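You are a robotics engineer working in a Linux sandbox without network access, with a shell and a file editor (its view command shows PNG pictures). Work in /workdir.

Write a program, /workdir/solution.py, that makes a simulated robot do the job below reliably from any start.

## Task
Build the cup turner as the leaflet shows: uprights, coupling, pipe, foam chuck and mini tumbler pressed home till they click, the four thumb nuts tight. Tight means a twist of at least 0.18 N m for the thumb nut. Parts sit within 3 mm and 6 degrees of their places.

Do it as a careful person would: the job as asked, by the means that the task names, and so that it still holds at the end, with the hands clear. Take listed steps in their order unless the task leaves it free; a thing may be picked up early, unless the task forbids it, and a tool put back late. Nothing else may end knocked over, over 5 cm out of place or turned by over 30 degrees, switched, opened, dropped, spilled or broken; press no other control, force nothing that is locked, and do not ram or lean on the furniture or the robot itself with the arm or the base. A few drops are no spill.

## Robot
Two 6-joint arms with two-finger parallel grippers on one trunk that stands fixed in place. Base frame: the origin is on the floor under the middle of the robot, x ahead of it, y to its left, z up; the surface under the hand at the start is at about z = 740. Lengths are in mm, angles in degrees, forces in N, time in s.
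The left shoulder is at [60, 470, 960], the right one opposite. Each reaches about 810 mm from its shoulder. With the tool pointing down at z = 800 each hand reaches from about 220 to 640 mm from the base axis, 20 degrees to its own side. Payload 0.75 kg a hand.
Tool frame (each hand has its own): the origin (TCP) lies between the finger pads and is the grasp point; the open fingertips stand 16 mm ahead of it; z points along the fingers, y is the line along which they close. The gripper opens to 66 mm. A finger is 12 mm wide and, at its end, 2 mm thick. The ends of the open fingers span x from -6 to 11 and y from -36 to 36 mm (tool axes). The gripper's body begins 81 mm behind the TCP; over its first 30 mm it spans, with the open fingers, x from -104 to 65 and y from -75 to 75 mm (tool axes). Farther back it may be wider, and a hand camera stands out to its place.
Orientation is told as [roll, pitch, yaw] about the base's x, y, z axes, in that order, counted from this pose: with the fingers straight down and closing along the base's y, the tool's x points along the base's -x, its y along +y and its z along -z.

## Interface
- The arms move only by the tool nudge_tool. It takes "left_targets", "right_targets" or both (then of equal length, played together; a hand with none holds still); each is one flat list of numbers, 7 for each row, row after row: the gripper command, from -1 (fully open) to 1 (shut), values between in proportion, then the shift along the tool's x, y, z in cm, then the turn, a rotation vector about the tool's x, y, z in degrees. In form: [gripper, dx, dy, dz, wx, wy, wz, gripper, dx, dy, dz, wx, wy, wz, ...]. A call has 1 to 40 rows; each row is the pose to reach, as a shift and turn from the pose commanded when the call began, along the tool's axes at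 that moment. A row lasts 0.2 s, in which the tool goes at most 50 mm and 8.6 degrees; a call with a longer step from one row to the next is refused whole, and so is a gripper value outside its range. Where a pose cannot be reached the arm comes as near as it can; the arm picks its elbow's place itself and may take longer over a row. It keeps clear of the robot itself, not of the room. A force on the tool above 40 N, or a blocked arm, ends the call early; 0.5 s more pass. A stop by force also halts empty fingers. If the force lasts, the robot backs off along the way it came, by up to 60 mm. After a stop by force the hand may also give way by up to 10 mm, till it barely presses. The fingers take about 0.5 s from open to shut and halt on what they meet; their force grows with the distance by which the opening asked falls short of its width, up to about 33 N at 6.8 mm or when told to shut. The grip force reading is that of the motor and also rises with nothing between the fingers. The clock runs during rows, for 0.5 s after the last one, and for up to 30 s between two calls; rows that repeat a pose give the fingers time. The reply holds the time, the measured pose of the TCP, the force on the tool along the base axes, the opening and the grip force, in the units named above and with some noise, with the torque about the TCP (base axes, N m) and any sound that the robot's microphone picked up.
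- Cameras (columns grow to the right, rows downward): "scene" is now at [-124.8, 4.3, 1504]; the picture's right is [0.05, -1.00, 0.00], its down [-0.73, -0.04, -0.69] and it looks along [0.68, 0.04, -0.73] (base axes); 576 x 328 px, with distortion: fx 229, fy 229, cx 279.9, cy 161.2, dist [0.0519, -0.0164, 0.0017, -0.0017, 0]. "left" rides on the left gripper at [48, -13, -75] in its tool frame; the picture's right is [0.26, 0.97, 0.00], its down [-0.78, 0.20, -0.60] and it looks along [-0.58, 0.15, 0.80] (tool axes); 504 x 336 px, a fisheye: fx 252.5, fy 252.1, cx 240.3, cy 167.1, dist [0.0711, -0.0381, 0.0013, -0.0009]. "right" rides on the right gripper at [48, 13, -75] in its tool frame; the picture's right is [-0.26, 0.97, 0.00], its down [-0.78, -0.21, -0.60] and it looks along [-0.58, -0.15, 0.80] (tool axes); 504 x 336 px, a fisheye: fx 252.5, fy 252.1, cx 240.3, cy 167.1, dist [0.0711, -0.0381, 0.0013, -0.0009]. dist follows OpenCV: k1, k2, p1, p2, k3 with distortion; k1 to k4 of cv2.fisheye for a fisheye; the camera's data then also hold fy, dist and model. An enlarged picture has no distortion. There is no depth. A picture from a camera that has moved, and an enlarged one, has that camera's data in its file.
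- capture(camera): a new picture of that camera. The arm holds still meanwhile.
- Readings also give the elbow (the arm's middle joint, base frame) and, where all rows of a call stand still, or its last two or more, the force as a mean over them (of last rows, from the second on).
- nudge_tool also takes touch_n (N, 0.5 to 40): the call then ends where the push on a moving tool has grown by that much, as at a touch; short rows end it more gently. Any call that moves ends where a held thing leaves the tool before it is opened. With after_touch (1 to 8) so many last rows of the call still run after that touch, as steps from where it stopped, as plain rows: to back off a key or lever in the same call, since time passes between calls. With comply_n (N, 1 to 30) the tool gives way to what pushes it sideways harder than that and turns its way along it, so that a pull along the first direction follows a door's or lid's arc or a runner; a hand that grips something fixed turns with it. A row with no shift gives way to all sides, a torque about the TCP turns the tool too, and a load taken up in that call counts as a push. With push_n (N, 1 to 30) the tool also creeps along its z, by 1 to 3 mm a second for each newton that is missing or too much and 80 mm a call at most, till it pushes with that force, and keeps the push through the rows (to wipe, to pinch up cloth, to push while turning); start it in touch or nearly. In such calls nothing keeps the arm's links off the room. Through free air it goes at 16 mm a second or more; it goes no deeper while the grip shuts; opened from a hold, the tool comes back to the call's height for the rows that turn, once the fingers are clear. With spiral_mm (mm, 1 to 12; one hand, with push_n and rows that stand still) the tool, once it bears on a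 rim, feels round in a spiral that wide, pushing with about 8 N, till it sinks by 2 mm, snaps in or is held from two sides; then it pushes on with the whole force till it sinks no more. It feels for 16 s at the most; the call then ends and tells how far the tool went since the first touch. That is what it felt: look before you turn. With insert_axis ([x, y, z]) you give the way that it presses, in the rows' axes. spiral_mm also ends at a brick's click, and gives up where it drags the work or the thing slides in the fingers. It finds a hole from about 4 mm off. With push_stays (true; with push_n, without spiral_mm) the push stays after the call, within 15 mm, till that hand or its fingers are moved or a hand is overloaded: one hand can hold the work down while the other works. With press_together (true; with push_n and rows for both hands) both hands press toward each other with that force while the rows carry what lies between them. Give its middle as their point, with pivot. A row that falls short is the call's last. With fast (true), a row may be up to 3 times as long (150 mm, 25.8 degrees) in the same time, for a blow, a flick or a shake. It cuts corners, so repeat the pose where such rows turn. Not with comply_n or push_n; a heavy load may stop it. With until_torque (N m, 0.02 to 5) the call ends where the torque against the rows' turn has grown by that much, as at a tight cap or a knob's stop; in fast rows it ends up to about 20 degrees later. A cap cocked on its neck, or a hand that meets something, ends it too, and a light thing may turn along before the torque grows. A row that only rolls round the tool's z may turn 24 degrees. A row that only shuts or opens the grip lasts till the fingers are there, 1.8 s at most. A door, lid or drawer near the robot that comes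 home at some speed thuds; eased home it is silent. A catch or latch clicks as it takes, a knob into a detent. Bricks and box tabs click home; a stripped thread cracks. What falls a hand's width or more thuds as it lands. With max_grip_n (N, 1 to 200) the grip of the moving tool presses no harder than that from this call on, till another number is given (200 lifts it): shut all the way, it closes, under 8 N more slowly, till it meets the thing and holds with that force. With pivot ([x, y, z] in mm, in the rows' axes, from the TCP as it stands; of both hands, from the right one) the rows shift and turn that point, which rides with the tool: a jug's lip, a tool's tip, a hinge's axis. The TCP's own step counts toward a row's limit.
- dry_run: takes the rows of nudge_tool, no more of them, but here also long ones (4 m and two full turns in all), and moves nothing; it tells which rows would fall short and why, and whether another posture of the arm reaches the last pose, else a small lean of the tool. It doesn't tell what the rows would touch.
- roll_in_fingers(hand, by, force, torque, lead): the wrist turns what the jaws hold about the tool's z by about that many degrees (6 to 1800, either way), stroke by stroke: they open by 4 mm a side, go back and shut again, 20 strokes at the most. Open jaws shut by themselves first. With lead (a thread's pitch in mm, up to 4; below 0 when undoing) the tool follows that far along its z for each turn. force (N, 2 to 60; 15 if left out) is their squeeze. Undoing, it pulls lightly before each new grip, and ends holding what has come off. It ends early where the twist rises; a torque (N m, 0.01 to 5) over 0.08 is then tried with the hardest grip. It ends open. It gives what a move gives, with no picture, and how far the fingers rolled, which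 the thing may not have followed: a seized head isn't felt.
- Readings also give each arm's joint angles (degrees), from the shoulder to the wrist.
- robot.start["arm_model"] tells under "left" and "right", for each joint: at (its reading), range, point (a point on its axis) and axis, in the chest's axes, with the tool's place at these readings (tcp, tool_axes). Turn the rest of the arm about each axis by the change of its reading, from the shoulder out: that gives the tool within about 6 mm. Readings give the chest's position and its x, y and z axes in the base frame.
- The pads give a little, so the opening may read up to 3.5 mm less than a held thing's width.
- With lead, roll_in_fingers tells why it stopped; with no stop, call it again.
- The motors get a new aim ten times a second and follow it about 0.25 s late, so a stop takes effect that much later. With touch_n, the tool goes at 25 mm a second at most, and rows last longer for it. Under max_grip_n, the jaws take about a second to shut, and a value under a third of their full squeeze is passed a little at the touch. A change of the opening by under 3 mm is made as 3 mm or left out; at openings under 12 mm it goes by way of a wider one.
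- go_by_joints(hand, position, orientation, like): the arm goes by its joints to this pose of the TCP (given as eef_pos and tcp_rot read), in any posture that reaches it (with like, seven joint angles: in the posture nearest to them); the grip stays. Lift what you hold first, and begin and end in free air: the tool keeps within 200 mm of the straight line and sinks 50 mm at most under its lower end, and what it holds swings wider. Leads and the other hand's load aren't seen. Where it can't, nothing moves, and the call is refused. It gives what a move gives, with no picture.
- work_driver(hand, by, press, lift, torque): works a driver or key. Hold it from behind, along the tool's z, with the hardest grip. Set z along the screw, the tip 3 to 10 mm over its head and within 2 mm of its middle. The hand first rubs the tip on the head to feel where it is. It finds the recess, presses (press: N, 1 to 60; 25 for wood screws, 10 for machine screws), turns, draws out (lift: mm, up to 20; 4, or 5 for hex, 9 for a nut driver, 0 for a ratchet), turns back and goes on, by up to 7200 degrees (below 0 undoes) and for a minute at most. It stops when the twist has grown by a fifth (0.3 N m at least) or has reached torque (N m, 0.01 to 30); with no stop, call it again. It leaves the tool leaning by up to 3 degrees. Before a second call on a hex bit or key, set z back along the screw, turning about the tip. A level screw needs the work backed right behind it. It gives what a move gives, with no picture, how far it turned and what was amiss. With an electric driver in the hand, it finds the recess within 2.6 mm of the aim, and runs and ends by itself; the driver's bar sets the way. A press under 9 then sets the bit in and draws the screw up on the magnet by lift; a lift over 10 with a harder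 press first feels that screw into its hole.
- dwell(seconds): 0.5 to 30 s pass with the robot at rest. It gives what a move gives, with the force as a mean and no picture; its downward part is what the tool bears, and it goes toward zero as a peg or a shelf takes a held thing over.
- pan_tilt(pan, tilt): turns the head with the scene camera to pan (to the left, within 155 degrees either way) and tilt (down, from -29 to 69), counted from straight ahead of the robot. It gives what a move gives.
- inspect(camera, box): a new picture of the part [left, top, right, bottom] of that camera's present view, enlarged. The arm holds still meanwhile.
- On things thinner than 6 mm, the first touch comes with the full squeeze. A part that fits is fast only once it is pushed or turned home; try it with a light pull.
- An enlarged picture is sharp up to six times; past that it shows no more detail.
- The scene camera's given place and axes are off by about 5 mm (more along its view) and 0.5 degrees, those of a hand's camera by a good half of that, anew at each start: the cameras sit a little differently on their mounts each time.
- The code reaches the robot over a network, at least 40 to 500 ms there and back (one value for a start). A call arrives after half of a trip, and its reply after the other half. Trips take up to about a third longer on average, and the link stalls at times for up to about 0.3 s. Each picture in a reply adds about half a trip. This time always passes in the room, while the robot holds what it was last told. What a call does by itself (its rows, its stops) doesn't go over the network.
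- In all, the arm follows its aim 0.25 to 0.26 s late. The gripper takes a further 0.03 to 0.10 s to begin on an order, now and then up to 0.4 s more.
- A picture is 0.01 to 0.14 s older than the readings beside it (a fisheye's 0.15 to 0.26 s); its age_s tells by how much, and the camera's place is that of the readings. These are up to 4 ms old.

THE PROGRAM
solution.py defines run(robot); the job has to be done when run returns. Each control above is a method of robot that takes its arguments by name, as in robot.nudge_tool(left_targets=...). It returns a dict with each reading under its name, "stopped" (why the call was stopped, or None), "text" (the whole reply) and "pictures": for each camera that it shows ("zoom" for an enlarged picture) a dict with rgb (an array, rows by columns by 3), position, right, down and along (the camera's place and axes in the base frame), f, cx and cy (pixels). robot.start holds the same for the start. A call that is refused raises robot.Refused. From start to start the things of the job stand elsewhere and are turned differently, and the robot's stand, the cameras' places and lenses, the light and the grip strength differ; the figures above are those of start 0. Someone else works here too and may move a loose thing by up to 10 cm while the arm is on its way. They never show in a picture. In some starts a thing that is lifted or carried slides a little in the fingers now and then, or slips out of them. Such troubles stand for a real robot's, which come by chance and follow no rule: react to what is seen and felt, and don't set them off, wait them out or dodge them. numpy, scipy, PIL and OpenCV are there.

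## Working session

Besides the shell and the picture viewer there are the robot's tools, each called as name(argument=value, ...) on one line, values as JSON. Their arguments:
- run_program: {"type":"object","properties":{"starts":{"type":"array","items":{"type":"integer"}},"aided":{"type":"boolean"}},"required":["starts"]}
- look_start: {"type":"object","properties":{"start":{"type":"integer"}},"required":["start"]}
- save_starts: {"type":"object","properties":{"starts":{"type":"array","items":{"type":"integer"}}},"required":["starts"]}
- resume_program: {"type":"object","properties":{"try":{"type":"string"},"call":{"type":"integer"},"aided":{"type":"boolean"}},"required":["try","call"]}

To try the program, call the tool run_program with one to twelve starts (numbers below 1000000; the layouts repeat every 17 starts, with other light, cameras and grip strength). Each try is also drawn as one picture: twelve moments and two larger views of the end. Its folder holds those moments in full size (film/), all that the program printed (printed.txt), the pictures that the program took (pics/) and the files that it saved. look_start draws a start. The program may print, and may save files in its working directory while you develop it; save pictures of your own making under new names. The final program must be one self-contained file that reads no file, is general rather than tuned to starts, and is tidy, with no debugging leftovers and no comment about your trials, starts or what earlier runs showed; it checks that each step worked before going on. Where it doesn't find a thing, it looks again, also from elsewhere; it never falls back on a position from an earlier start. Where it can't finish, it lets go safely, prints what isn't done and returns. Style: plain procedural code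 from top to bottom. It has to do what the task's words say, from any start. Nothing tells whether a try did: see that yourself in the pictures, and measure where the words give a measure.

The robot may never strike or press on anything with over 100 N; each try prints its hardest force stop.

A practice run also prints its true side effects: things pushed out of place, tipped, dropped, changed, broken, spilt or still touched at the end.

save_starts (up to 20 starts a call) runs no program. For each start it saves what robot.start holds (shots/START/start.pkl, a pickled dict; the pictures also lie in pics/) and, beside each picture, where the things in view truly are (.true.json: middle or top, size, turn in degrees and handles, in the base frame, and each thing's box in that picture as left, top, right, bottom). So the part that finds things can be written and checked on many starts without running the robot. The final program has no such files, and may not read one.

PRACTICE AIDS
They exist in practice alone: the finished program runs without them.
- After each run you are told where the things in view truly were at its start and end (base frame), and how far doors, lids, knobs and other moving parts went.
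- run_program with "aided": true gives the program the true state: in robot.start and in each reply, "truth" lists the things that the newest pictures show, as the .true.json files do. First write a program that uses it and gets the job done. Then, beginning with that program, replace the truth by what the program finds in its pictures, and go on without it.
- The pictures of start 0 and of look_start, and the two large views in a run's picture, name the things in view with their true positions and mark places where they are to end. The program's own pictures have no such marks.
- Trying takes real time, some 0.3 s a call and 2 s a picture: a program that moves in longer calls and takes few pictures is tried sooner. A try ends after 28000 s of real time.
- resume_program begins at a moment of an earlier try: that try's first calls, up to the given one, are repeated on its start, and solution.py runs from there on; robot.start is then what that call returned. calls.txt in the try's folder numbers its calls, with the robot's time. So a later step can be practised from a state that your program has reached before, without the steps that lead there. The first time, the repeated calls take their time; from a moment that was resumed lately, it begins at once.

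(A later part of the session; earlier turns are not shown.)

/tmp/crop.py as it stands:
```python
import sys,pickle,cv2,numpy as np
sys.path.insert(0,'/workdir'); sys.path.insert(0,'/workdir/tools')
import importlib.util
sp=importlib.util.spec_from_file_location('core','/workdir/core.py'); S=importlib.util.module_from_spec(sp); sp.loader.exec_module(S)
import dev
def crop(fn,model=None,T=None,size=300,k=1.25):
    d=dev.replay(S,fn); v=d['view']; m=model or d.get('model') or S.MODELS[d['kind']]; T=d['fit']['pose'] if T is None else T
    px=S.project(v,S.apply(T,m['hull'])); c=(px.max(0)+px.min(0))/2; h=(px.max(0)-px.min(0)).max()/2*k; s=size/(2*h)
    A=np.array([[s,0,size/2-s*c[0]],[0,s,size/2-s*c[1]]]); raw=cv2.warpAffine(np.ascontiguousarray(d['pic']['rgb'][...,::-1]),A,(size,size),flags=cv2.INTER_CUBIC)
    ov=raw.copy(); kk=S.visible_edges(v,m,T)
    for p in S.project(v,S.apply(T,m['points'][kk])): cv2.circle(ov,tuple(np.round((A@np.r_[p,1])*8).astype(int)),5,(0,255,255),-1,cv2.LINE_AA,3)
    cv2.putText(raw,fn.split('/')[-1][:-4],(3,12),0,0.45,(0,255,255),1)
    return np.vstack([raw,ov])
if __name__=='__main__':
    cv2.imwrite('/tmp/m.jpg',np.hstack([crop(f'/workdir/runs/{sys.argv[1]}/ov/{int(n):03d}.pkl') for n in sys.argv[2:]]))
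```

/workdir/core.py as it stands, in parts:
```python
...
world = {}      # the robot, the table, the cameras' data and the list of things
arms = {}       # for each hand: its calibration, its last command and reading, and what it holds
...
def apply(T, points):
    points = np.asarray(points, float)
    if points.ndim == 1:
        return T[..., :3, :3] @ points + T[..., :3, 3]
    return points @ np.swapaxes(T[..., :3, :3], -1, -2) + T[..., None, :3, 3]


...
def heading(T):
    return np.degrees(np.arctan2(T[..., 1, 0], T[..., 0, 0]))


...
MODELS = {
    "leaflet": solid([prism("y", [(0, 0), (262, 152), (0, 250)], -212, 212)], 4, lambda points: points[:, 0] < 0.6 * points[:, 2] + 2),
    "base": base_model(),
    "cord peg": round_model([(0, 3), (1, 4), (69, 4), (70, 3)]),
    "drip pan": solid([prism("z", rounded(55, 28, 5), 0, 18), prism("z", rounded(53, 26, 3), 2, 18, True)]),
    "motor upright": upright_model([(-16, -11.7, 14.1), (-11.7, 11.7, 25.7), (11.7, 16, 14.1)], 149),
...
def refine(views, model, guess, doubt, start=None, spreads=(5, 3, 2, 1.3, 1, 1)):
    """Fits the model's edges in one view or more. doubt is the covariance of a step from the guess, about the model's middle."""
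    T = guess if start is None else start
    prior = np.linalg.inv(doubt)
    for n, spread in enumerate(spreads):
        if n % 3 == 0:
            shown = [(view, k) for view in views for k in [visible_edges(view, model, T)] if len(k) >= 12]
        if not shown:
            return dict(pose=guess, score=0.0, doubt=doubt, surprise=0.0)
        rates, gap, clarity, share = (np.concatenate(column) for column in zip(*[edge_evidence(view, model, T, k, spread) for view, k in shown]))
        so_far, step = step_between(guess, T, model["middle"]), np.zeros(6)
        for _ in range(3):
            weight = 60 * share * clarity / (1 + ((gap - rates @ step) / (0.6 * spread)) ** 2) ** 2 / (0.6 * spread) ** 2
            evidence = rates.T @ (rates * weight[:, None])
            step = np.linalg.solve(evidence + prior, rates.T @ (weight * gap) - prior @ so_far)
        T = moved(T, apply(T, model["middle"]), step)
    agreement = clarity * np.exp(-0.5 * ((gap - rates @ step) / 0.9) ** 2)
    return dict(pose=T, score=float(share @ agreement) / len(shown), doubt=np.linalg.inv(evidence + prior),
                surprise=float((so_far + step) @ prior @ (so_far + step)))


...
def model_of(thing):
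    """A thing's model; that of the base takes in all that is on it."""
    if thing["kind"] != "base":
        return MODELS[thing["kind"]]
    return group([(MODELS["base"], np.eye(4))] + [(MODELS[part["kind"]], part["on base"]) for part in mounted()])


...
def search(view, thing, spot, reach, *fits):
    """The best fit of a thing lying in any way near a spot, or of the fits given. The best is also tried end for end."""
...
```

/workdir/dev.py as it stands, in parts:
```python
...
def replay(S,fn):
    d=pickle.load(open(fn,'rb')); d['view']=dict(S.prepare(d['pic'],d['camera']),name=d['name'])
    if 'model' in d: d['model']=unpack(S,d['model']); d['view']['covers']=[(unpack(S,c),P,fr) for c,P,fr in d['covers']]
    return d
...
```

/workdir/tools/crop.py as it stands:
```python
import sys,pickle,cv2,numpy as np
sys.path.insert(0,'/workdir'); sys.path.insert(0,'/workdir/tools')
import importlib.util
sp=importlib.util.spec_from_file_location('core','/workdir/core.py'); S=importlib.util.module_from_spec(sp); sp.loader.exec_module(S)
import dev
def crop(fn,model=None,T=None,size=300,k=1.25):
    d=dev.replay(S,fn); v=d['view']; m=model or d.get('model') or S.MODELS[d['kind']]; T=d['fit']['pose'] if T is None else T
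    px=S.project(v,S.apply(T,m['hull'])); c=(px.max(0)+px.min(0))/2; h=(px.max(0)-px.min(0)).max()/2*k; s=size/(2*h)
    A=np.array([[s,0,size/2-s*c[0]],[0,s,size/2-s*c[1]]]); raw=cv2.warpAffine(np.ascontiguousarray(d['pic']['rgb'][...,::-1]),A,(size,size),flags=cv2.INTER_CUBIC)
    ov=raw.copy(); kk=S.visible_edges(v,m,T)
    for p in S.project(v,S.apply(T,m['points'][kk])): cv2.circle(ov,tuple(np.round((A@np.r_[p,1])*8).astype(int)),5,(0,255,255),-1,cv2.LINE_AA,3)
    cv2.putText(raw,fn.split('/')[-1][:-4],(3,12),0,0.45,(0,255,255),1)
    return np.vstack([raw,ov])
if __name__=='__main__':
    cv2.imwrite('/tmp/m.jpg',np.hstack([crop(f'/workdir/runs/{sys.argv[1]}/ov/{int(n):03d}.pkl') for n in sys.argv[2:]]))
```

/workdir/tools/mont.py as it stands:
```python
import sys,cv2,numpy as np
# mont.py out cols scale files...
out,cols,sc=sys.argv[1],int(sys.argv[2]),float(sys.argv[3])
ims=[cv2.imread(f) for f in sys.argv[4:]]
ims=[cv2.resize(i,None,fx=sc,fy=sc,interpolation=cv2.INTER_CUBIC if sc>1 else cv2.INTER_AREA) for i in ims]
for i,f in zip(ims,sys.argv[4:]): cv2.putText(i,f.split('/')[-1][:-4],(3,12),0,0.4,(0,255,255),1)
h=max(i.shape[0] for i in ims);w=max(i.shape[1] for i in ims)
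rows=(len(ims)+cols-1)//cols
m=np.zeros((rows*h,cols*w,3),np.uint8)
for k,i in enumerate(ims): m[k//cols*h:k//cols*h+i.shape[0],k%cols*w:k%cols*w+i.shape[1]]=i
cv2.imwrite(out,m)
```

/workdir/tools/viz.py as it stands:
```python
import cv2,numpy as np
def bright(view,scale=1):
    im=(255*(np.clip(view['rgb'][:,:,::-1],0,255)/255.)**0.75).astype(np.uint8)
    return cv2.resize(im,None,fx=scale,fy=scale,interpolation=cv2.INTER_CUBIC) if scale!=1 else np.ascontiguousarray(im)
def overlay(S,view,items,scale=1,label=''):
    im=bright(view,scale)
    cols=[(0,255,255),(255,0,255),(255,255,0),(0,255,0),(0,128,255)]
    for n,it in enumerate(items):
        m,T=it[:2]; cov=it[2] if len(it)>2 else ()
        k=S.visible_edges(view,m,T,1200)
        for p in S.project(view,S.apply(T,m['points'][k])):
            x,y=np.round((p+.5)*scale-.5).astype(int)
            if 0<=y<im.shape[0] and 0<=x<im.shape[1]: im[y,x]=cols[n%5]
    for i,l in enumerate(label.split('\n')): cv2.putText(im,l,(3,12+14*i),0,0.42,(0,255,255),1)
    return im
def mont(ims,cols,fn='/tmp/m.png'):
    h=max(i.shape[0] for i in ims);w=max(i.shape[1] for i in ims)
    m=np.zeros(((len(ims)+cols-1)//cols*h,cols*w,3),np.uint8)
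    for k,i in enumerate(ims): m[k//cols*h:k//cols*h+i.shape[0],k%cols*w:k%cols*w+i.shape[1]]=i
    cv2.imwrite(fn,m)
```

View /tmp/m.jpg

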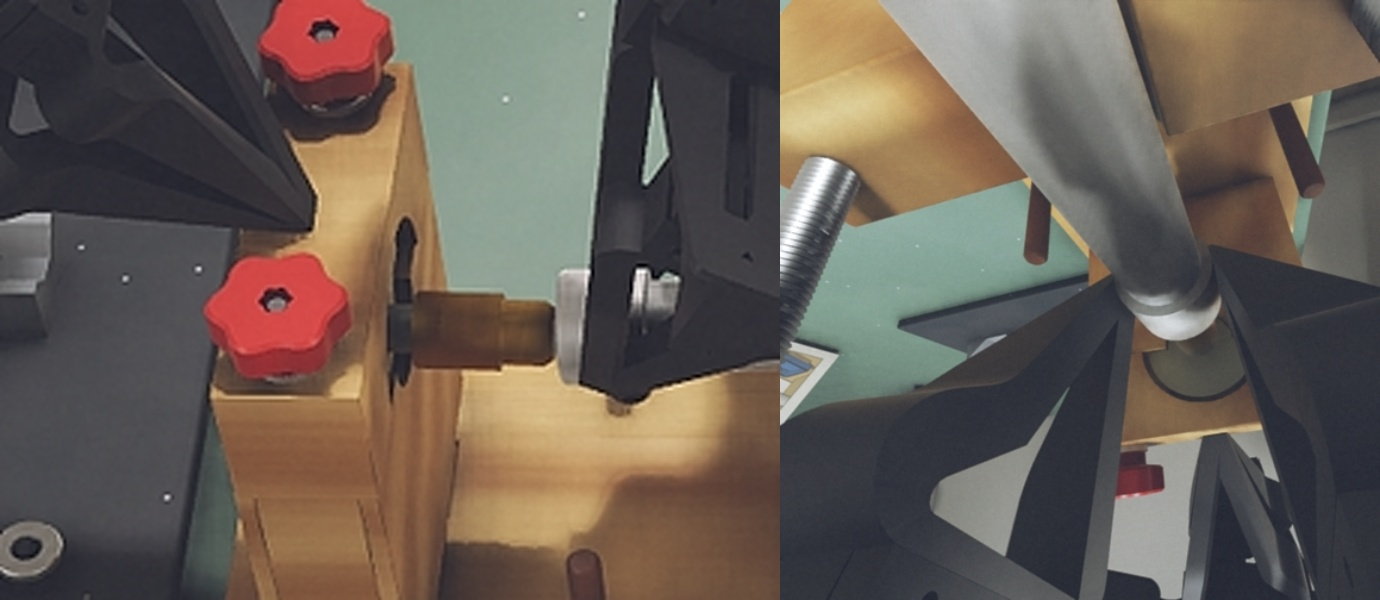

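```bash
cd /workdir; cat > /tmp/s1.py <<'E'
import sys,time; sys.path.insert(0,'/tmp')
from crop import *
import viz
def load(run,n):
    d=dev.replay(S,f'/workdir/runs/{run}/ov/{n:03d}.pkl'); S.world.update(d['world']); S.arms.update(d['arms']); return d,S.world['things'][d['index']]
if __name__=='__main__':
    ims=[]
    for a in sys.argv[1:]:
        run,n=a.split(':'); d,th=load('035_start'+run if len(run)<3 else run,int(n)); t=time.time()
        f=S.search(d['view'],th,d['spot'],d['reach']); m=S.model_of(th)
        print(a,'old %.2f'%d['fit']['score'],'new %.2f su %.0f ov %.2f'%(f['score'],f['surprise'],f.get('overlap',0)),S.apply(f['pose'],S.MODELS[th['kind']]['middle']),f['pose'][2,:3].round(2).tolist(),round(S.heading(f['pose'])),'spot',d['spot'],d['reach'],'%.1fs'%(time.time()-t))
        cv2.imwrite(f'/tmp/s_{len(ims)}.jpg',viz.overlay(S,d['view'],[(m,f['pose'])],1,a)); ims.append(f'/tmp/s_{len(ims)}.jpg')
    import os; os.system('python3 /workdir/tools/mont.py /tmp/m.jpg 4 0.8 '+' '.join(ims))
E
cp /tmp/s1.py tools/s1.py; python3 /tmp/s1.py 24:341 24:344 19:318 19:323 19:329 19:331 19:337 19:339 19:358;  grep -h "search base" runs/035_start{19,24,38}/log.txt | cut -c1-120 | awk '$7>0.15' | head -30
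```

```text
24:341 old 0.23 new 0.22 su 1 ov 0.17 [412.8  34.7 752.4] [-0.0, 0.0, 1.0] -96 spot [366.  -52.6 752.4] 84.27510375308002 1.6s
24:344 old 0.20 new 0.20 su 1 ov 0.24 [416.1  27.2 753.8] [0.0, -0.0, 1.0] -96 spot [429.  -40.6 752.4] 84.27510375308002 1.9s
19:318 old 0.18 new 0.14 su 0 ov 0.37 [ 336.7 -241.3  759.8] [0.01, 0.85, 0.53] 45 spot [ 335.4 -240.5  762.6] 15 1.3s
19:323 old 0.17 new 0.14 su 0 ov 0.36 [ 336.6 -241.5  759.6] [0.03, 0.85, 0.53] 45 spot [ 335.1 -240.4  762.7] 15 1.5s
19:329 old 0.31 new 0.25 su 1 ov 0.62 [ 331.3 -237.2  759.3] [0.09, -0.0, 1.0] 13 spot [ 331.2 -237.8  759.1] 15 1.2s
19:331 old 0.17 new 0.19 su 0 ov 0.58 [ 328.9 -236.2  763.6] [0.09, 0.99, -0.07] 63 spot [ 332.2 -237.8  759. ] 15 1.2s
19:337 old 0.31 new 0.25 su 1 ov 0.61 [ 330.8 -237.7  760.5] [0.11, -0.08, 0.99] 13 spot [ 331.5 -237.8  759.1] 15 1.8s
19:339 old 0.23 new 0.18 su 0 ov 0.59 [ 328.8 -236.3  763.6] [0.04, 1.0, -0.07] 62 spot [ 332.6 -237.9  758.5] 15 1.7s
19:358 old 0.29 new 0.24 su 0 ov 0.58 [ 330.6 -237.4  761.2] [0.09, -0.03, 1.0] 11 spot [ 331.5 -237.9  758.9] 15 1.6s
[8 8s]   #1 search base scene sc 0.84 su 1 ov 0.42 [454.8  79.2 755.9] up [0.0, -0.0, 1.0] 1.3s
[1007 2191s]   #408 search base scene sc 0.19 su 1 ov 0.06 [256.7  37.2 818.4] up [-0.0, 0.0, 1.0] 2.5s
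[1008 2191s]   #409 search base scene sc 0.05 su 0 ov 0.01 [ 796.1 -323.6  818.3] up [0.0, -0.0, 1.0] 2.7s
[1011 2206s]   #410 search base left sc 0.10 su 0 ov -0.00 [250.7 190.7 819.9] up [0.0, -0.0, 1.0] 2.7s
[1015 2217s]   #411 search base left sc 0.06 su 0 ov 0.05 [307.7 168.2 819.3] up [-0.0, -0.0, 1.0] 2.9s
[1019 2227s]   #412 search base left sc 0.02 su 0 ov -0.00 [406.6 282.8 819.1] up [0.0, 0.0, 1.0] 3.4s
[1028 2237s]   #415 search base scene sc 0.19 su 0 ov 0.06 [256.7  37.2 818.4] up [-0.0, 0.0, 1.0] 3.0s
[1029 2237s]   #416 search base scene sc 0.05 su 0 ov 0.02 [ 797.2 -323.   818. ] up [0.0, 0.0, 1.0] 2.5s
[1032 2250s]   #417 search base left sc 0.06 su 0 ov 0.04 [237.7  37.8 818.2] up [0.0, -0.0, 1.0] 3.4s
[1036 2261s]   #418 search base left sc 0.06 su 0 ov 0.07 [233.5 149.8 818.7] up [0.0, -0.0, 1.0] 3.3s
[1040 2272s]   #419 search base left sc 0.02 su 0 ov -0.00 [362.8 294.  818. ] up [0.0, -0.0, 1.0] 3.3s
[1049 2282s]   #422 search base scene sc 0.19 su 1 ov 0.06 [256.8  37.3 818.2] up [-0.0, 0.0, 1.0] 1.9s
[1050 2282s]   #423 search base scene sc 0.05 su 0 ov 0.02 [ 797.1 -323.   818. ] up [0.0, 0.0, 1.0] 2.1s
[1053 2294s]   #424 search base left sc 0.09 su 0 ov 0.04 [235.7  26.  817.9] up [0.0, 0.0, 1.0] 2.9s
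[1057 2305s]   #425 search base left sc 0.11 su 0 ov 0.06 [303.2  63.9 818.9] up [0.0, -0.0, 1.0] 2.9s
[1061 2316s]   #426 search base left sc 0.02 su 0 ov 0.00 [460.5 342.4 817.8] up [-0.0, -0.0, 1.0] 2.9s
[1062 2316s]   #427 search base left sc 0.17 su 2 ov -0.00 [683.1 289.6 821.5] up [0.0, -0.0, 1.0] 2.5s
[1063 2316s]   #428 search base left sc 0.17 su 0 ov 0.11 [183.1 352.7 819.6] up [0.0, 0.0, 1.0] 2.8s
[8 8s]   #1 search base scene sc 0.70 su 5 ov 0.55 [544.3   7.2 757.5] up [-0.0, -0.01, 1.0] 1.4s
[767 1658s]   #341 search base scene sc 0.23 su 1 ov 0.17 [413.2  34.5 817.2] up [-0.0, 0.0, 1.0] 2.9s
[768 1658s]   #342 search base scene sc 0.05 su 0 ov 0.02 [ 873.8 -481.5  818.3] up [-0.0, -0.0, 1.0] 2.5s
[769 1658s]   #343 search base scene sc 0.08 su 0 ov 0.00 [844.   46.7 817.9] up [-0.0, 0.0, 1.0] 2.0s
[772 1674s]   #344 search base right sc 0.20 su 1 ov 0.24 [416.1  27.2 819.3] up [0.0, -0.0, 1.0] 2.8s
[776 1687s]   #345 search base right sc 0.10 su 0 ov 0.19 [ 314.7 -643.3  818. ] up [-0.0, -0.0, 1.0] 2.8s
[777 1687s]   #346 search base right sc 0.04 su 0 ov 0.01 [ 831.3 -530.2  817.6] up [0.0, -0.0, 1.0] 2.5s
[786 1701s]   #349 search base scene sc 0.23 su 1 ov 0.17 [413.1  34.6 817.3] up [-0.0, 0.0, 1.0] 2.0s
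[787 1701s]   #350 search base scene sc 0.05 su 0 ov 0.02 [ 873.7 -483.1  818.4] up [-0.0, -0.0, 1.0] 2.9s
[788 1701s]   #351 search base scene sc 0.09 su 0 ov -0.00 [849.4  46.4 817.7] up [0.0, -0.0, 1.0] 2.0s
[791 1717s]   #352 search base right sc 0.20 su 1 ov 0.23 [416.5  27.  820.2] up [0.0, -0.0, 1.0] 3.0s
[795 1729s]   #353 search base right sc 0.14 su 1 ov 0.20 [ 314.9 -649.3  819.8] up [0.0, 0.0, 1.0] 2.5s
```

```bash
cd /workdir; wc -l src/*.py; cat build.sh; cat tools/mk.sh; ls /tmp/*.py; ls tools
```

```text
   112 src/a_head.py
   155 src/b_solids.py
   122 src/c_parts.py
   140 src/d_vision.py
   218 src/e_arms.py
   146 src/f_paths.py
   254 src/g_look.py
   165 src/h_survey.py
   190 src/i_grips.py
   184 src/j_handle.py
   117 src/k_base.py
   253 src/l_fit.py
   106 src/m_run.py
  2162 total
#!/bin/sh
cd /workdir; cat src/[a-z]_*.py > core.py
#!/bin/sh
# mk.sh 'args of drive' : writes a dev solution.py
cd /workdir; ./build.sh; cat > solution.py <<F
import sys; sys.path.insert(0,'/workdir'); import dev
def run(robot):
    S=dev.load(); dev.watch(S); dev.trace(S); dev.drive(S,dev.Spy(robot),$1)
F
/tmp/crop.py
/tmp/d.py
/tmp/d1.py
/tmp/d2.py
/tmp/d3.py
/tmp/e.py
/tmp/e1.py
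/tmp/e2.py
/tmp/e3.py
/tmp/e4.py
/tmp/ed.py
/tmp/n1.py
/tmp/s1.py
/tmp/s2.py
/tmp/t1.py
__pycache__
col.py
crop.py
dyn.py
dyn2.py
dyn3.py
ed.py
fake.py
fing.py
fitdim.py
fitdim2.py
fitscene.py
fitup.py
kin1.py
kin2.py
kin3.py
kin4.py
kin5.py
m1.py
m2.py
m3.py
mk.sh
mont.py
pm.py
s1.py
stiff.py
viz.py
```

```bash
cd /workdir; cat src/a_head.py src/c_parts.py src/e_arms.py
```

```text
"""Builds the cup turner in the order of its leaflet.

Lengths are in mm and angles in degrees. A pose is a 4 x 4 matrix; most helpers also take stacks of poses.
Every part has a solid model, whose edges are fitted to enlarged pictures to tell where the part is.
"""
import contextlib
import itertools

import cv2
import numpy as np
from scipy.spatial import ConvexHull
from scipy.spatial.transform import Rotation

X, Y, Z = np.eye(3)
HANDS = ("left", "right")

world = {}      # the robot, the table, the cameras' data and the list of things
arms = {}       # for each hand: its calibration, its last command and reading, and what it holds


class Setback(Exception):
    """A step did not go as planned."""


class OutOfReach(Setback):
    """No hand can do what is needed from where things stand."""


class Lost(Setback):
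    """A thing is not where it was thought to be; raising this marks it as lost."""

    def __init__(self, message, thing):
        super().__init__(message)
        thing["lost"] = True


# ---------------------------------------------------------------- poses

def norm(v):
    return np.linalg.norm(v, axis=-1)


def unit(v):
    return v / (norm(v)[..., None] + 1e-12)


def pose(rotation=np.eye(3), position=(0, 0, 0)):
    T = np.zeros(np.broadcast_shapes(np.shape(rotation)[:-2], np.shape(position)[:-1]) + (4, 4))
    T[..., :3, :3], T[..., :3, 3], T[..., 3, 3] = rotation, position, 1
    return T


def shift(*offset):
    return pose(position=offset[0] if len(offset) == 1 else offset)


def spin(axis, degrees):
    """The rotation matrices for one angle or many."""
    return Rotation.from_rotvec(np.multiply.outer(degrees, unit(np.asarray(axis, float))), degrees=True).as_matrix()


def turn(axis, degrees, centre=(0, 0, 0)):
    R = spin(axis, degrees)
    return pose(R, centre - R @ centre)


def inverse(T):
    return np.linalg.inv(T)


def apply(T, points):
    points = np.asarray(points, float)
    if points.ndim == 1:
        return T[..., :3, :3] @ points + T[..., :3, 3]
    return points @ np.swapaxes(T[..., :3, :3], -1, -2) + T[..., None, :3, 3]


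def from_vector(v):
    """The pose of a shift v[:3] and a rotation vector v[3:]."""
    return pose(Rotation.from_rotvec(v[..., 3:], degrees=True).as_matrix(), v[..., :3])


def to_vector(T):
    return np.concatenate([T[..., :3, 3], Rotation.from_matrix(T[..., :3, :3]).as_rotvec(degrees=True)], -1)


def moved(T, pivot, step):
    """Pose T after a shift step[:3] and a turn step[3:] about the pivot."""
    return shift(pivot) @ from_vector(step) @ shift(-pivot) @ T


def step_between(A, B, point):
    """The step that takes pose A to pose B, counted at a point of the moving frame."""
    return np.r_[apply(B, point) - apply(A, point), to_vector(B @ inverse(A))[3:]]


def angle_between(a, b):
    return np.degrees(np.arccos(np.clip((unit(a) * unit(b)).sum(-1), -1, 1)))


def aligning(a, b, centre=(0, 0, 0)):
    """The shortest turn about centre that takes direction a to direction b."""
    axis = np.cross(a, b)
    return turn(axis if norm(axis) > 1e-6 else np.cross(a, Y if abs(a[1]) < 0.9 else X), angle_between(a, b), centre)


def heading(T):
    return np.degrees(np.arctan2(T[..., 1, 0], T[..., 0, 0]))


def wrapped(degrees):
    return (degrees + 180) % 360 - 180


# ---------------------------------------------------------------- the parts

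BASE_TOP, AXIS_HEIGHT, TENON, STUD_Y = 22.0, 79.7, 16.0, 40.0
MOTOR_X, PIPE_X, PAN_X, PEG_X, PEG_Y = -125.0, -8.0, 85.0, -65.5, 48.0
SIDES = (1, -1)


def off_the_ground(points):
    return points[:, 2] > 0.5


def base_model():
    pieces = [box((-160, 160), (-65, 65), (0, BASE_TOP))]
    pieces += [box((x - half, x + half), (-30.35, 30.35), (0, BASE_TOP), True) for x, half in ((MOTOR_X, 16.4), (PIPE_X, 10.4))]
    for s in SIDES:
        pieces += [rod("z", 4.4, 0, BASE_TOP, (PEG_X, s * PEG_Y), True),
                   box(sorted((PAN_X + s * 56.8, PAN_X + s * 61.8)), (-21.6, 21.6), (BASE_TOP, 26)),
                   box((PAN_X - 39.6, PAN_X + 39.6), sorted((s * 30, s * 35)), (BASE_TOP, 26))]
    return solid(pieces, 1.5, off_the_ground)


def upright_model(layers, height):
    """An upright of layers (from x, to x, the groove's radius), with two studs."""
    side = np.array([(28, -TENON), (30, 2 - TENON), (30, 0), (50, 0), (50, AXIS_HEIGHT)])
    pieces = [prism("x", np.r_[side, arc((0, AXIS_HEIGHT), groove, 0, -180), side[::-1] * [-1, 1]], low, high) for low, high, groove in layers]
    top = height - TENON
    return solid(pieces + [lathe("z", [(AXIS_HEIGHT, 3), (top - 1, 3), (top, 2.2)], (0, s * STUD_Y)) for s in SIDES])


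def clamp_model(half, height, groove):
    outline = np.r_[[(50, 0), (50, height), (-50, height), (-50, 0)], arc((0, 0), groove, 180, 0)]
    return solid([prism("x", outline, -half, half)] + [rod("z", 3.75, 0, height, (0, s * STUD_Y), True) for s in SIDES])


def nut_model():
    body = lathe("z", [(0, 7.6), (6.4, 7.6), (6.6, 13.95), (14.8, 13.95), (16, 12.95)], ripple=0.086)
    return solid([body, prism("z", 0.24 * body["rings"][2, :, :2], 0, 16, True)], 0.5)


def round_model(profile, bore=None, step=1.0):
    """A part that is round about z; a bore (radius, depth) opens at z = 0."""
    return solid([lathe("z", profile)] + ([rod("z", bore[0], 0, bore[1], cut=True)] if bore else []), step)


def tray_model(holders):
    pieces = [prism("z", rounded(115, 150, 2), 0, 9)]
    pieces += [box((x - a, x + a), (y - b, y + b), (9, height)) for x, y, a, b, height in holders]
    return solid(pieces, 3, lambda points: (points[:, 2] > 8) & (np.abs(points[:, :2] / [113, 148]).max(1) > 1))


MODELS = {
    "leaflet": solid([prism("y", [(0, 0), (262, 152), (0, 250)], -212, 212)], 4, lambda points: points[:, 0] < 0.6 * points[:, 2] + 2),
    "base": base_model(),
    "cord peg": round_model([(0, 3), (1, 4), (69, 4), (70, 3)]),
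    "drip pan": solid([prism("z", rounded(55, 28, 5), 0, 18), prism("z", rounded(53, 26, 3), 2, 18, True)]),
    "motor upright": upright_model([(-16, -11.7, 14.1), (-11.7, 11.7, 25.7), (11.7, 16, 14.1)], 149),
    "pipe upright": upright_model([(-10, 10, 11.2)], 135),
    "motor": round_model([(0, 23.4), (1.6, 25), (20.4, 25), (22, 23.4), (22, 4.9), (29, 4.9), (29, 3.45), (41, 3.45), (42, 2.5)]),
    "motor clamp": clamp_model(16, 36, 25.5),
    "pipe clamp": clamp_model(10, 22, 11.2),
    "washer": round_model([(0, 8.2), (3, 8.2)], (3.85, 3), 0.4),
    "thumb nut": nut_model(),
    "coupling": round_model([(0, 9), (20, 9), (20, 7.5), (29, 7.5), (32, 5.9)], (4.2, 14), 0.5),
    "pipe": round_model([(0, 13.3), (19.5, 13.3), (19.5, 10.7), (183, 10.7), (185, 9.2)], (8, 185), 1.5),
    "foam chuck": round_model([(0, 22), (38, 22), (44, 18.6)], (11.5, 30)),
    "tumbler": round_model([(0, 27), (79, 27), (82, 24)], (24, 77)),
    "left tray": tray_model([(x, 89, 3, 30, 23) for x in (-100, -60, -22, 6)] + [(69, 89, 10, 30, 25), (63, -31, 8.5, 14, 27)]),
    "right tray": tray_model([(74, -50, 34, 13, 21)] + [(x, -120, 6, 6, 14) for x in (-81, -27, 27, 81)]
                             + [(x, 38, 3, 28, 26) for x in (-86, -62, 18, 77)] + [(x, 116, 3, 15, 27) for x in (-65, 63)]),
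}

# How many turns about its z leave a part as it was.
ROUND = 24
SYMMETRY = {"left tray": 2, "right tray": 2, "drip pan": 2, "motor upright": 2, "pipe upright": 2, "motor clamp": 2, "pipe clamp": 2,
            "thumb nut": 6, **dict.fromkeys(("cord peg", "motor", "washer", "coupling", "pipe", "foam chuck", "tumbler"), ROUND)}

# The ways a part can lie: which of its directions is up.
UPRIGHT, INVERTED, ON_FACE, ON_EDGE = (0, 0, 1), (0, 0, -1), (1, 0, 0), (0, 1, 0)
RESTS = {
    **dict.fromkeys(("leaflet", "base", "left tray", "right tray", "washer"), [UPRIGHT]),
    **dict.fromkeys(("motor upright", "pipe upright"), [UPRIGHT, ON_FACE, ON_EDGE]),
    **dict.fromkeys(("motor clamp", "pipe clamp"), [UPRIGHT, INVERTED, ON_FACE, ON_EDGE]),
    **dict.fromkeys(("coupling", "foam chuck", "tumbler"), [ON_FACE, UPRIGHT, INVERTED]),
    "drip pan": [UPRIGHT, INVERTED, ON_EDGE, ON_FACE], "cord peg": [ON_FACE, UPRIGHT], "pipe": [(1, 0, 0.015)],
    "motor": [ON_FACE, UPRIGHT, (0.69, 0, -0.72)], "thumb nut": [UPRIGHT, INVERTED, ON_EDGE, (0, 0.81, 0.59)],
}

LYING = turn(Y, 90)

# Where the parts are kept, in their tray's frame.
TRAYS = {
    "left tray": [("motor upright", shift(-80, 89, 9 + TENON)), ("pipe upright", shift(-8, 89, 9 + TENON)),
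                  ("motor", shift(48, 89, 37) @ LYING), ("coupling", shift(53, -31, 30) @ LYING),
                  ("motor clamp", shift(-80, -31, 9)), ("pipe clamp", shift(-8, -31, 9))]
                 + [("washer", shift(x, -123, 19)) for x in (-81, -27, 27, 81)],
    "right tray": [("drip pan", shift(-50, -50, 9)), ("foam chuck", shift(-95, 38, 35) @ LYING),
                   ("tumbler", shift(5, 38, 40) @ LYING), ("pipe", shift(-96, 116, 32) @ LYING)]
                  + [("cord peg", shift(x, -50, 11)) for x in (56, 92)]
                  + [("thumb nut", shift(x, -120, 14) @ turn(Z, 90)) for x in (-81, -27, 27, 81)],
}

FINGER_X, FINGER_TIP = 3.0, 16.0
TIP = np.array([FINGER_X, 0, FINGER_TIP])


def finger_section(side, back):
    """The corners of a shut finger's cross-section, some way back from its tip."""
    inner, outer = (4.73 + 0.36 * back, 0.1 + 0.099 * back), (4.73 + 0.208 * back, 2.5 + 0.421 * back)
    corners = [(FINGER_X + s * half, side * y, FINGER_TIP - back) for s, (half, y) in ((-1, inner), (1, inner), (1, outer), (-1, outer))]
    return corners[::-side]


FINGERS = [solid([wedge(finger_section(s, 0), finger_section(s, 60)), box((-25, 31), sorted((6 * s, 32 * s)), (-75, -42))],
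                 0.5, lambda points: points[:, 2] > -25) for s in SIDES]
PALM = solid([box((-22, 22), (-75, 75), (-97, -72)), box((-112, 15), (-28, 28), (-135, -85)), box((38, 58), (-23, 23), (-90, -70)),
              box((-38, 38), (-38, 38), (-230, -97))], 8)


def fingers(opening):
    return group([(model, shift(0, s * opening / 2, 0)) for model, s in zip(FINGERS, SIDES)])


# ---------------------------------------------------------------- the arms

SHOULDERS = {"left": np.array([60.0, 470, 960]), "right": np.array([60.0, -470, 960])}
UPPER_ARM, FOREARM, HAND = np.array([60.0, 0, 300]), 300.0, 199.8
JOINT_LOW, JOINT_HIGH = np.array([-130, -80, 24, -140, 16, -164]), np.array([130, 63, 165, 140, 119, 164])
STIFFNESS = np.array([2.5, 6, 8, 1.4, 2, 0.27])                  # N m for a degree
JOINT_SCATTER = np.array([0.08, 0.15, 0.12, 0.1, 0.12, 0.12])
FLANGE, DOWN = spin(Y, 90), np.diag([-1.0, 1, -1])


def arm_poses(hand, q):
    """The tool's pose, the elbow and the wrist for one set of joint angles or many."""
    R = spin(Z, q[..., 0]) @ spin(Y, q[..., 1])
    elbow = SHOULDERS[hand] + R @ UPPER_ARM
    R = R @ spin(Y, q[..., 2] - 90)
    wrist = elbow + FOREARM * R[..., 0]
    R = R @ spin(X, q[..., 3]) @ spin(Y, q[..., 4]) @ spin(X, q[..., 5]) @ FLANGE
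    return pose(R, wrist + HAND * R[..., 2]), elbow, wrist


def joints_for(hand, T):
    """Joint angles for one tool pose or many; beyond reach the arm is stretched toward it."""
    x, y, z = (T[..., :3, 3] - HAND * T[..., :3, 2] - SHOULDERS[hand]).T
    out, upper = np.hypot(x, y), norm(UPPER_ARM)
    span = np.hypot(out, z)
    rise = np.arctan2(z, out) + np.arccos(np.clip((upper ** 2 + span ** 2 - FOREARM ** 2) / (2 * upper * span), -1, 1))
    waist = np.degrees(np.arctan2(y, x))
    shoulder = np.degrees(np.arctan2(UPPER_ARM[2], UPPER_ARM[0]) - rise)
    dip = np.degrees(np.arctan2(upper * np.sin(rise) - z, out - upper * np.cos(rise)))
    M = spin(Y, -dip) @ spin(Z, -waist) @ T[..., :3, :3] @ FLANGE.T
    wrist = np.degrees([np.arctan2(M[..., 1, 0], -M[..., 2, 0]), np.arccos(np.clip(M[..., 0, 0], -1, 1)),
                        np.arctan2(M[..., 0, 1], M[..., 0, 2])])
    return np.stack([waist, shoulder, dip - shoulder + 90, *wrist], -1)


def joint_room(q):
    """Degrees left to the nearest joint limit."""
    return np.minimum(q - JOINT_LOW, JOINT_HIGH - q).min(-1)


def friction_band(hand, q):
    """A joint comes to rest in a band beside its aim: the band's middle and half its width."""
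    T, elbow, wrist = arm_poses(hand, q)
    lever = 0.83 * elbow + 1.02 * wrist + 0.4 * T[..., :3, 3] - 2.25 * SHOULDERS[hand]
    load = 9.81e-3 * (lever * spin(Z, q[..., 0])[..., 0]).sum(-1)[..., None] * np.eye(6)[1]
    return [0, 0.23, 0.34, 0, 0, 0] + 0.142 * load, arms[hand]["friction"] + 0.099 * load


def read_pose(reply, hand):
    return pose(Rotation.from_euler("xyz", reply[hand + "_tcp_rot"], degrees=True).as_matrix() @ DOWN, reply[hand + "_eef_pos"])


def joints(hand):
    """The true joint angles: the readings and their calibrated offsets."""
    return arms[hand]["read"] + arms[hand]["offsets"]


def tool_pose(hand):
    return arm_poses(hand, joints(hand))[0]


def listen(reply):
    """Counts the clicks of parts that go home and the pops of parts that come out again."""
    for line in reply["text"].splitlines():
        if line.startswith("heard"):
            world["clicks"] += line.count("snap") + line.count("click")
            world["pops"] += line.count("pop")
    return reply


def take_readings(reply):
    listen(reply)
    for hand, arm in arms.items():
        arm.update(read=joints_for(hand, read_pose(reply, hand)), opening=reply[hand + "_gripper_width"],
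                   squeeze=reply[hand + "_grip_force"], twist=read_pose(reply, hand)[:3, 2] @ reply[hand + "_wrist_torque"],
                   force=np.array(reply.get(hand + "_mean force", reply[hand + "_force"])))
        if arm["held"]:
            put(arm["held"], tool_pose(hand) @ arm["held"]["in hand"])
    return reply


def resting_aim(hand, q):
    """The aim at which the joints stay at q and press on nothing."""
    return q - arms[hand]["offsets"] - friction_band(hand, q)[0]


def forget_aim(hand):
    """After the robot has moved by itself, its aim is taken to lie in the middle of the friction band."""
    arms[hand].update(aim=resting_aim(hand, joints(hand)), trust=0.0)


def send(aims, **options):
    """Runs rows of joint aims for one hand or both. The last aim of the shorter list is held."""
    count = max(len(rows) for rows in aims.values())
    aims = {hand: np.vstack([arms[hand]["aim"], rows] + [rows[-1]] * (count - len(rows))) for hand, rows in aims.items()}
    tools = [arm_poses(hand, rows)[0] for hand, rows in aims.items()]
    steps = np.array([to_vector(inverse(T[:-1]) @ T[1:]) for T in tools])
    splits = np.maximum(norm(steps[..., :3]) / 47, norm(steps[..., 3:]) / 8.2).max(0).astype(int) + 1
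    places = np.concatenate([k + np.arange(1, n + 1) / n for k, n in enumerate(splits)])
    for chunk in np.array_split(places, np.ceil(len(places) / 40)):
        targets, ends = {}, {}
        for hand, rows in aims.items():
            q = np.array([np.interp(chunk, np.arange(count + 1), column) for column in rows.T]).T
            v = to_vector(inverse(arm_poses(hand, arms[hand]["aim"])[0]) @ arm_poses(hand, q)[0])
            targets[hand + "_targets"] = np.c_[np.full(len(q), arms[hand]["grip"]), v[:, :3] / 10, v[:, 3:]].ravel().tolist()
            ends[hand] = q[-1]
        reply = take_readings(world["robot"].nudge_tool(**targets, **options))
        for hand in aims:
            arms[hand].update(aim=ends[hand], trust=arms[hand]["trust"] * (hand + " hand out of reach" not in reply["text"]))
        if reply["stopped"]:
            for hand in aims:
                forget_aim(hand)
            raise Setback(f"the move was stopped: {reply['stopped']}")
    return reply


def paced(hand, path, speed):
    """Rows along a path of joint angles, at up to speed mm/s and gentle at both ends."""
    T = arm_poses(hand, path)[0]
    steps = to_vector(inverse(T[:-1]) @ T[1:])
    turns = np.maximum(norm(steps[:, 3:]), 0.7 * np.abs(np.diff(path, axis=0)).max(1))
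    rows = np.r_[0, np.cumsum(np.maximum(norm(steps[:, :3]) / (0.2 * speed), turns / min(7.5, speed / 12)) + 1e-6)]
    weights = np.r_[0.5, np.ones(int(rows[-1])), 0.5] if rows[-1] > 0.5 else np.ones(1)
    return np.array([np.interp(np.cumsum(weights) / weights.sum() * rows[-1], rows, column) for column in path.T]).T


def aims_for(hand, rows):
    """Aims that lead each joint through its friction to the wanted angles."""
    steps = np.diff(np.vstack([joints(hand), rows]), axis=0)
    way = np.sign(steps) * (np.abs(steps) > 0.035 / len(rows))
    return resting_aim(hand, rows) + way * friction_band(hand, rows)[1], way[-1]


def follow(hand, path, speed, free=True):
    """Moves along a path of joint angles. In free air it learns from where the joints end."""
    arm, rows = arms[hand], paced(hand, path, speed)
    aims, way = aims_for(hand, rows)
    send({hand: np.vstack([aims, aims[-1], resting_aim(hand, rows[-1])])})
    if free:
        miss = joints(hand) - rows[-1]
        arm["aim"] = arm["aim"] + miss * (1 - 0.7 * arm["trust"])
        arm["friction"] = np.clip(arm["friction"] - 0.12 * arm["trust"] * way * np.clip(miss, -0.3, 0.3), 0.03, 0.8)
        arm["trust"] = min(arm["trust"] + 0.5, 1)


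def straight_line(hand, start, end):
    step = step_between(start, end, np.zeros(3))
    shares = np.linspace(0, 1, int(max(norm(step[:3]) / 8, norm(step[3:]) / 3)) + 2)
    return joints_for(hand, moved(start, start[:3, 3], shares[:, None] * step))


def glide(hand, target, speed=100, free=True):
    path = straight_line(hand, tool_pose(hand), target)
    if joint_room(path).min() < min(-7, joint_room(path[0]) - 1) or np.abs(np.diff(path, axis=0)).max() > 25:
        raise Setback("the arm can't go there in a straight line")
    follow(hand, path, speed, free)


def joint_rates(hand, point):
    """The step of a point of the tool for a degree of each joint, as columns."""
    T = arm_poses(hand, joints(hand) + 0.01 * np.r_[np.zeros((1, 6)), np.eye(6)])[0]
    return np.array([step_between(T[0], turned, point) for turned in T[1:]]).T / 0.01


def settle(hand, target, point, way, across=0.5, along=1.2):
    """Brings a point of the tool to its place within tolerances across and along a way.
    Every joint that moves adds an error of its own, so the last corrections use as few joints as will do."""
    weights = np.diag([1 / across] * 3 + [1 / 1.0] * 3)
    weights[:3, :3] -= np.outer(way, way) * (1 / across - 1 / along)
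    for attempt in range(9):
        miss = step_between(tool_pose(hand), target, point)
        if norm(weights @ miss) < 1 + 0.1 * attempt:
            return
        if norm(miss[:3]) > 5 or norm(miss[3:]) > 3:
            if attempt > 1:
                raise Setback("something is in the hand's way")
            glide(hand, target, 70)
            continue
        rates, choices = weights @ joint_rates(hand, point), []
        for used in list(itertools.product((0, 1), repeat=6))[1:]:
            change = np.linalg.solve((rates * used).T @ (rates * used) + np.eye(6), (rates * used).T @ weights @ miss)
            choices.append((np.hypot(norm(weights @ miss - rates @ change), np.linalg.norm(rates * used * JOINT_SCATTER)), change))
        follow(hand, joints(hand) + np.outer([0, 1], min(choices, key=lambda choice: choice[0])[1]), 60)


def strain(hand, point, force):
    """How far the joints' aims must lead for a point of the tool to push with a force."""
    return np.degrees(joint_rates(hand, point)[:3].T @ force) / 1000 / STIFFNESS


def push_aim(hand, point, force):
    """The aim at which a point of the tool pushes with a force from where it is."""
    lead = strain(hand, point, force)
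    return resting_aim(hand, joints(hand)) + lead + friction_band(hand, joints(hand))[1] * np.clip(lead / 0.2, -1, 1)


def relax(hand):
    send({hand: [resting_aim(hand, joints(hand))] * 2})


def roll(hand, by, opening, step=23, **options):
    """Sets the fingers and turns the last joint alone; tells whether the turn was stopped."""
    arm = arms[hand]
    arm["grip"] = 1 - opening / 33
    rows = [(arm["grip"], 0, 0, 0, 0, 0, angle) for angle in np.linspace(0, by, int(abs(by) / step) + 2)]
    reply = take_readings(world["robot"].nudge_tool(**{hand + "_targets": np.ravel(rows).tolist()}, **options))
    arm["aim"][5] += by
    if reply["stopped"]:
        forget_aim(hand)
    return bool(reply["stopped"])


def set_opening(hand, opening, **options):
    """Opens the fingers to a width; 0 shuts them with their whole force."""
    arms[hand]["grip"] = float(np.clip(1 - opening / 33, -1, 1))
    send({hand: [arms[hand]["aim"]] * 2}, **options)
```

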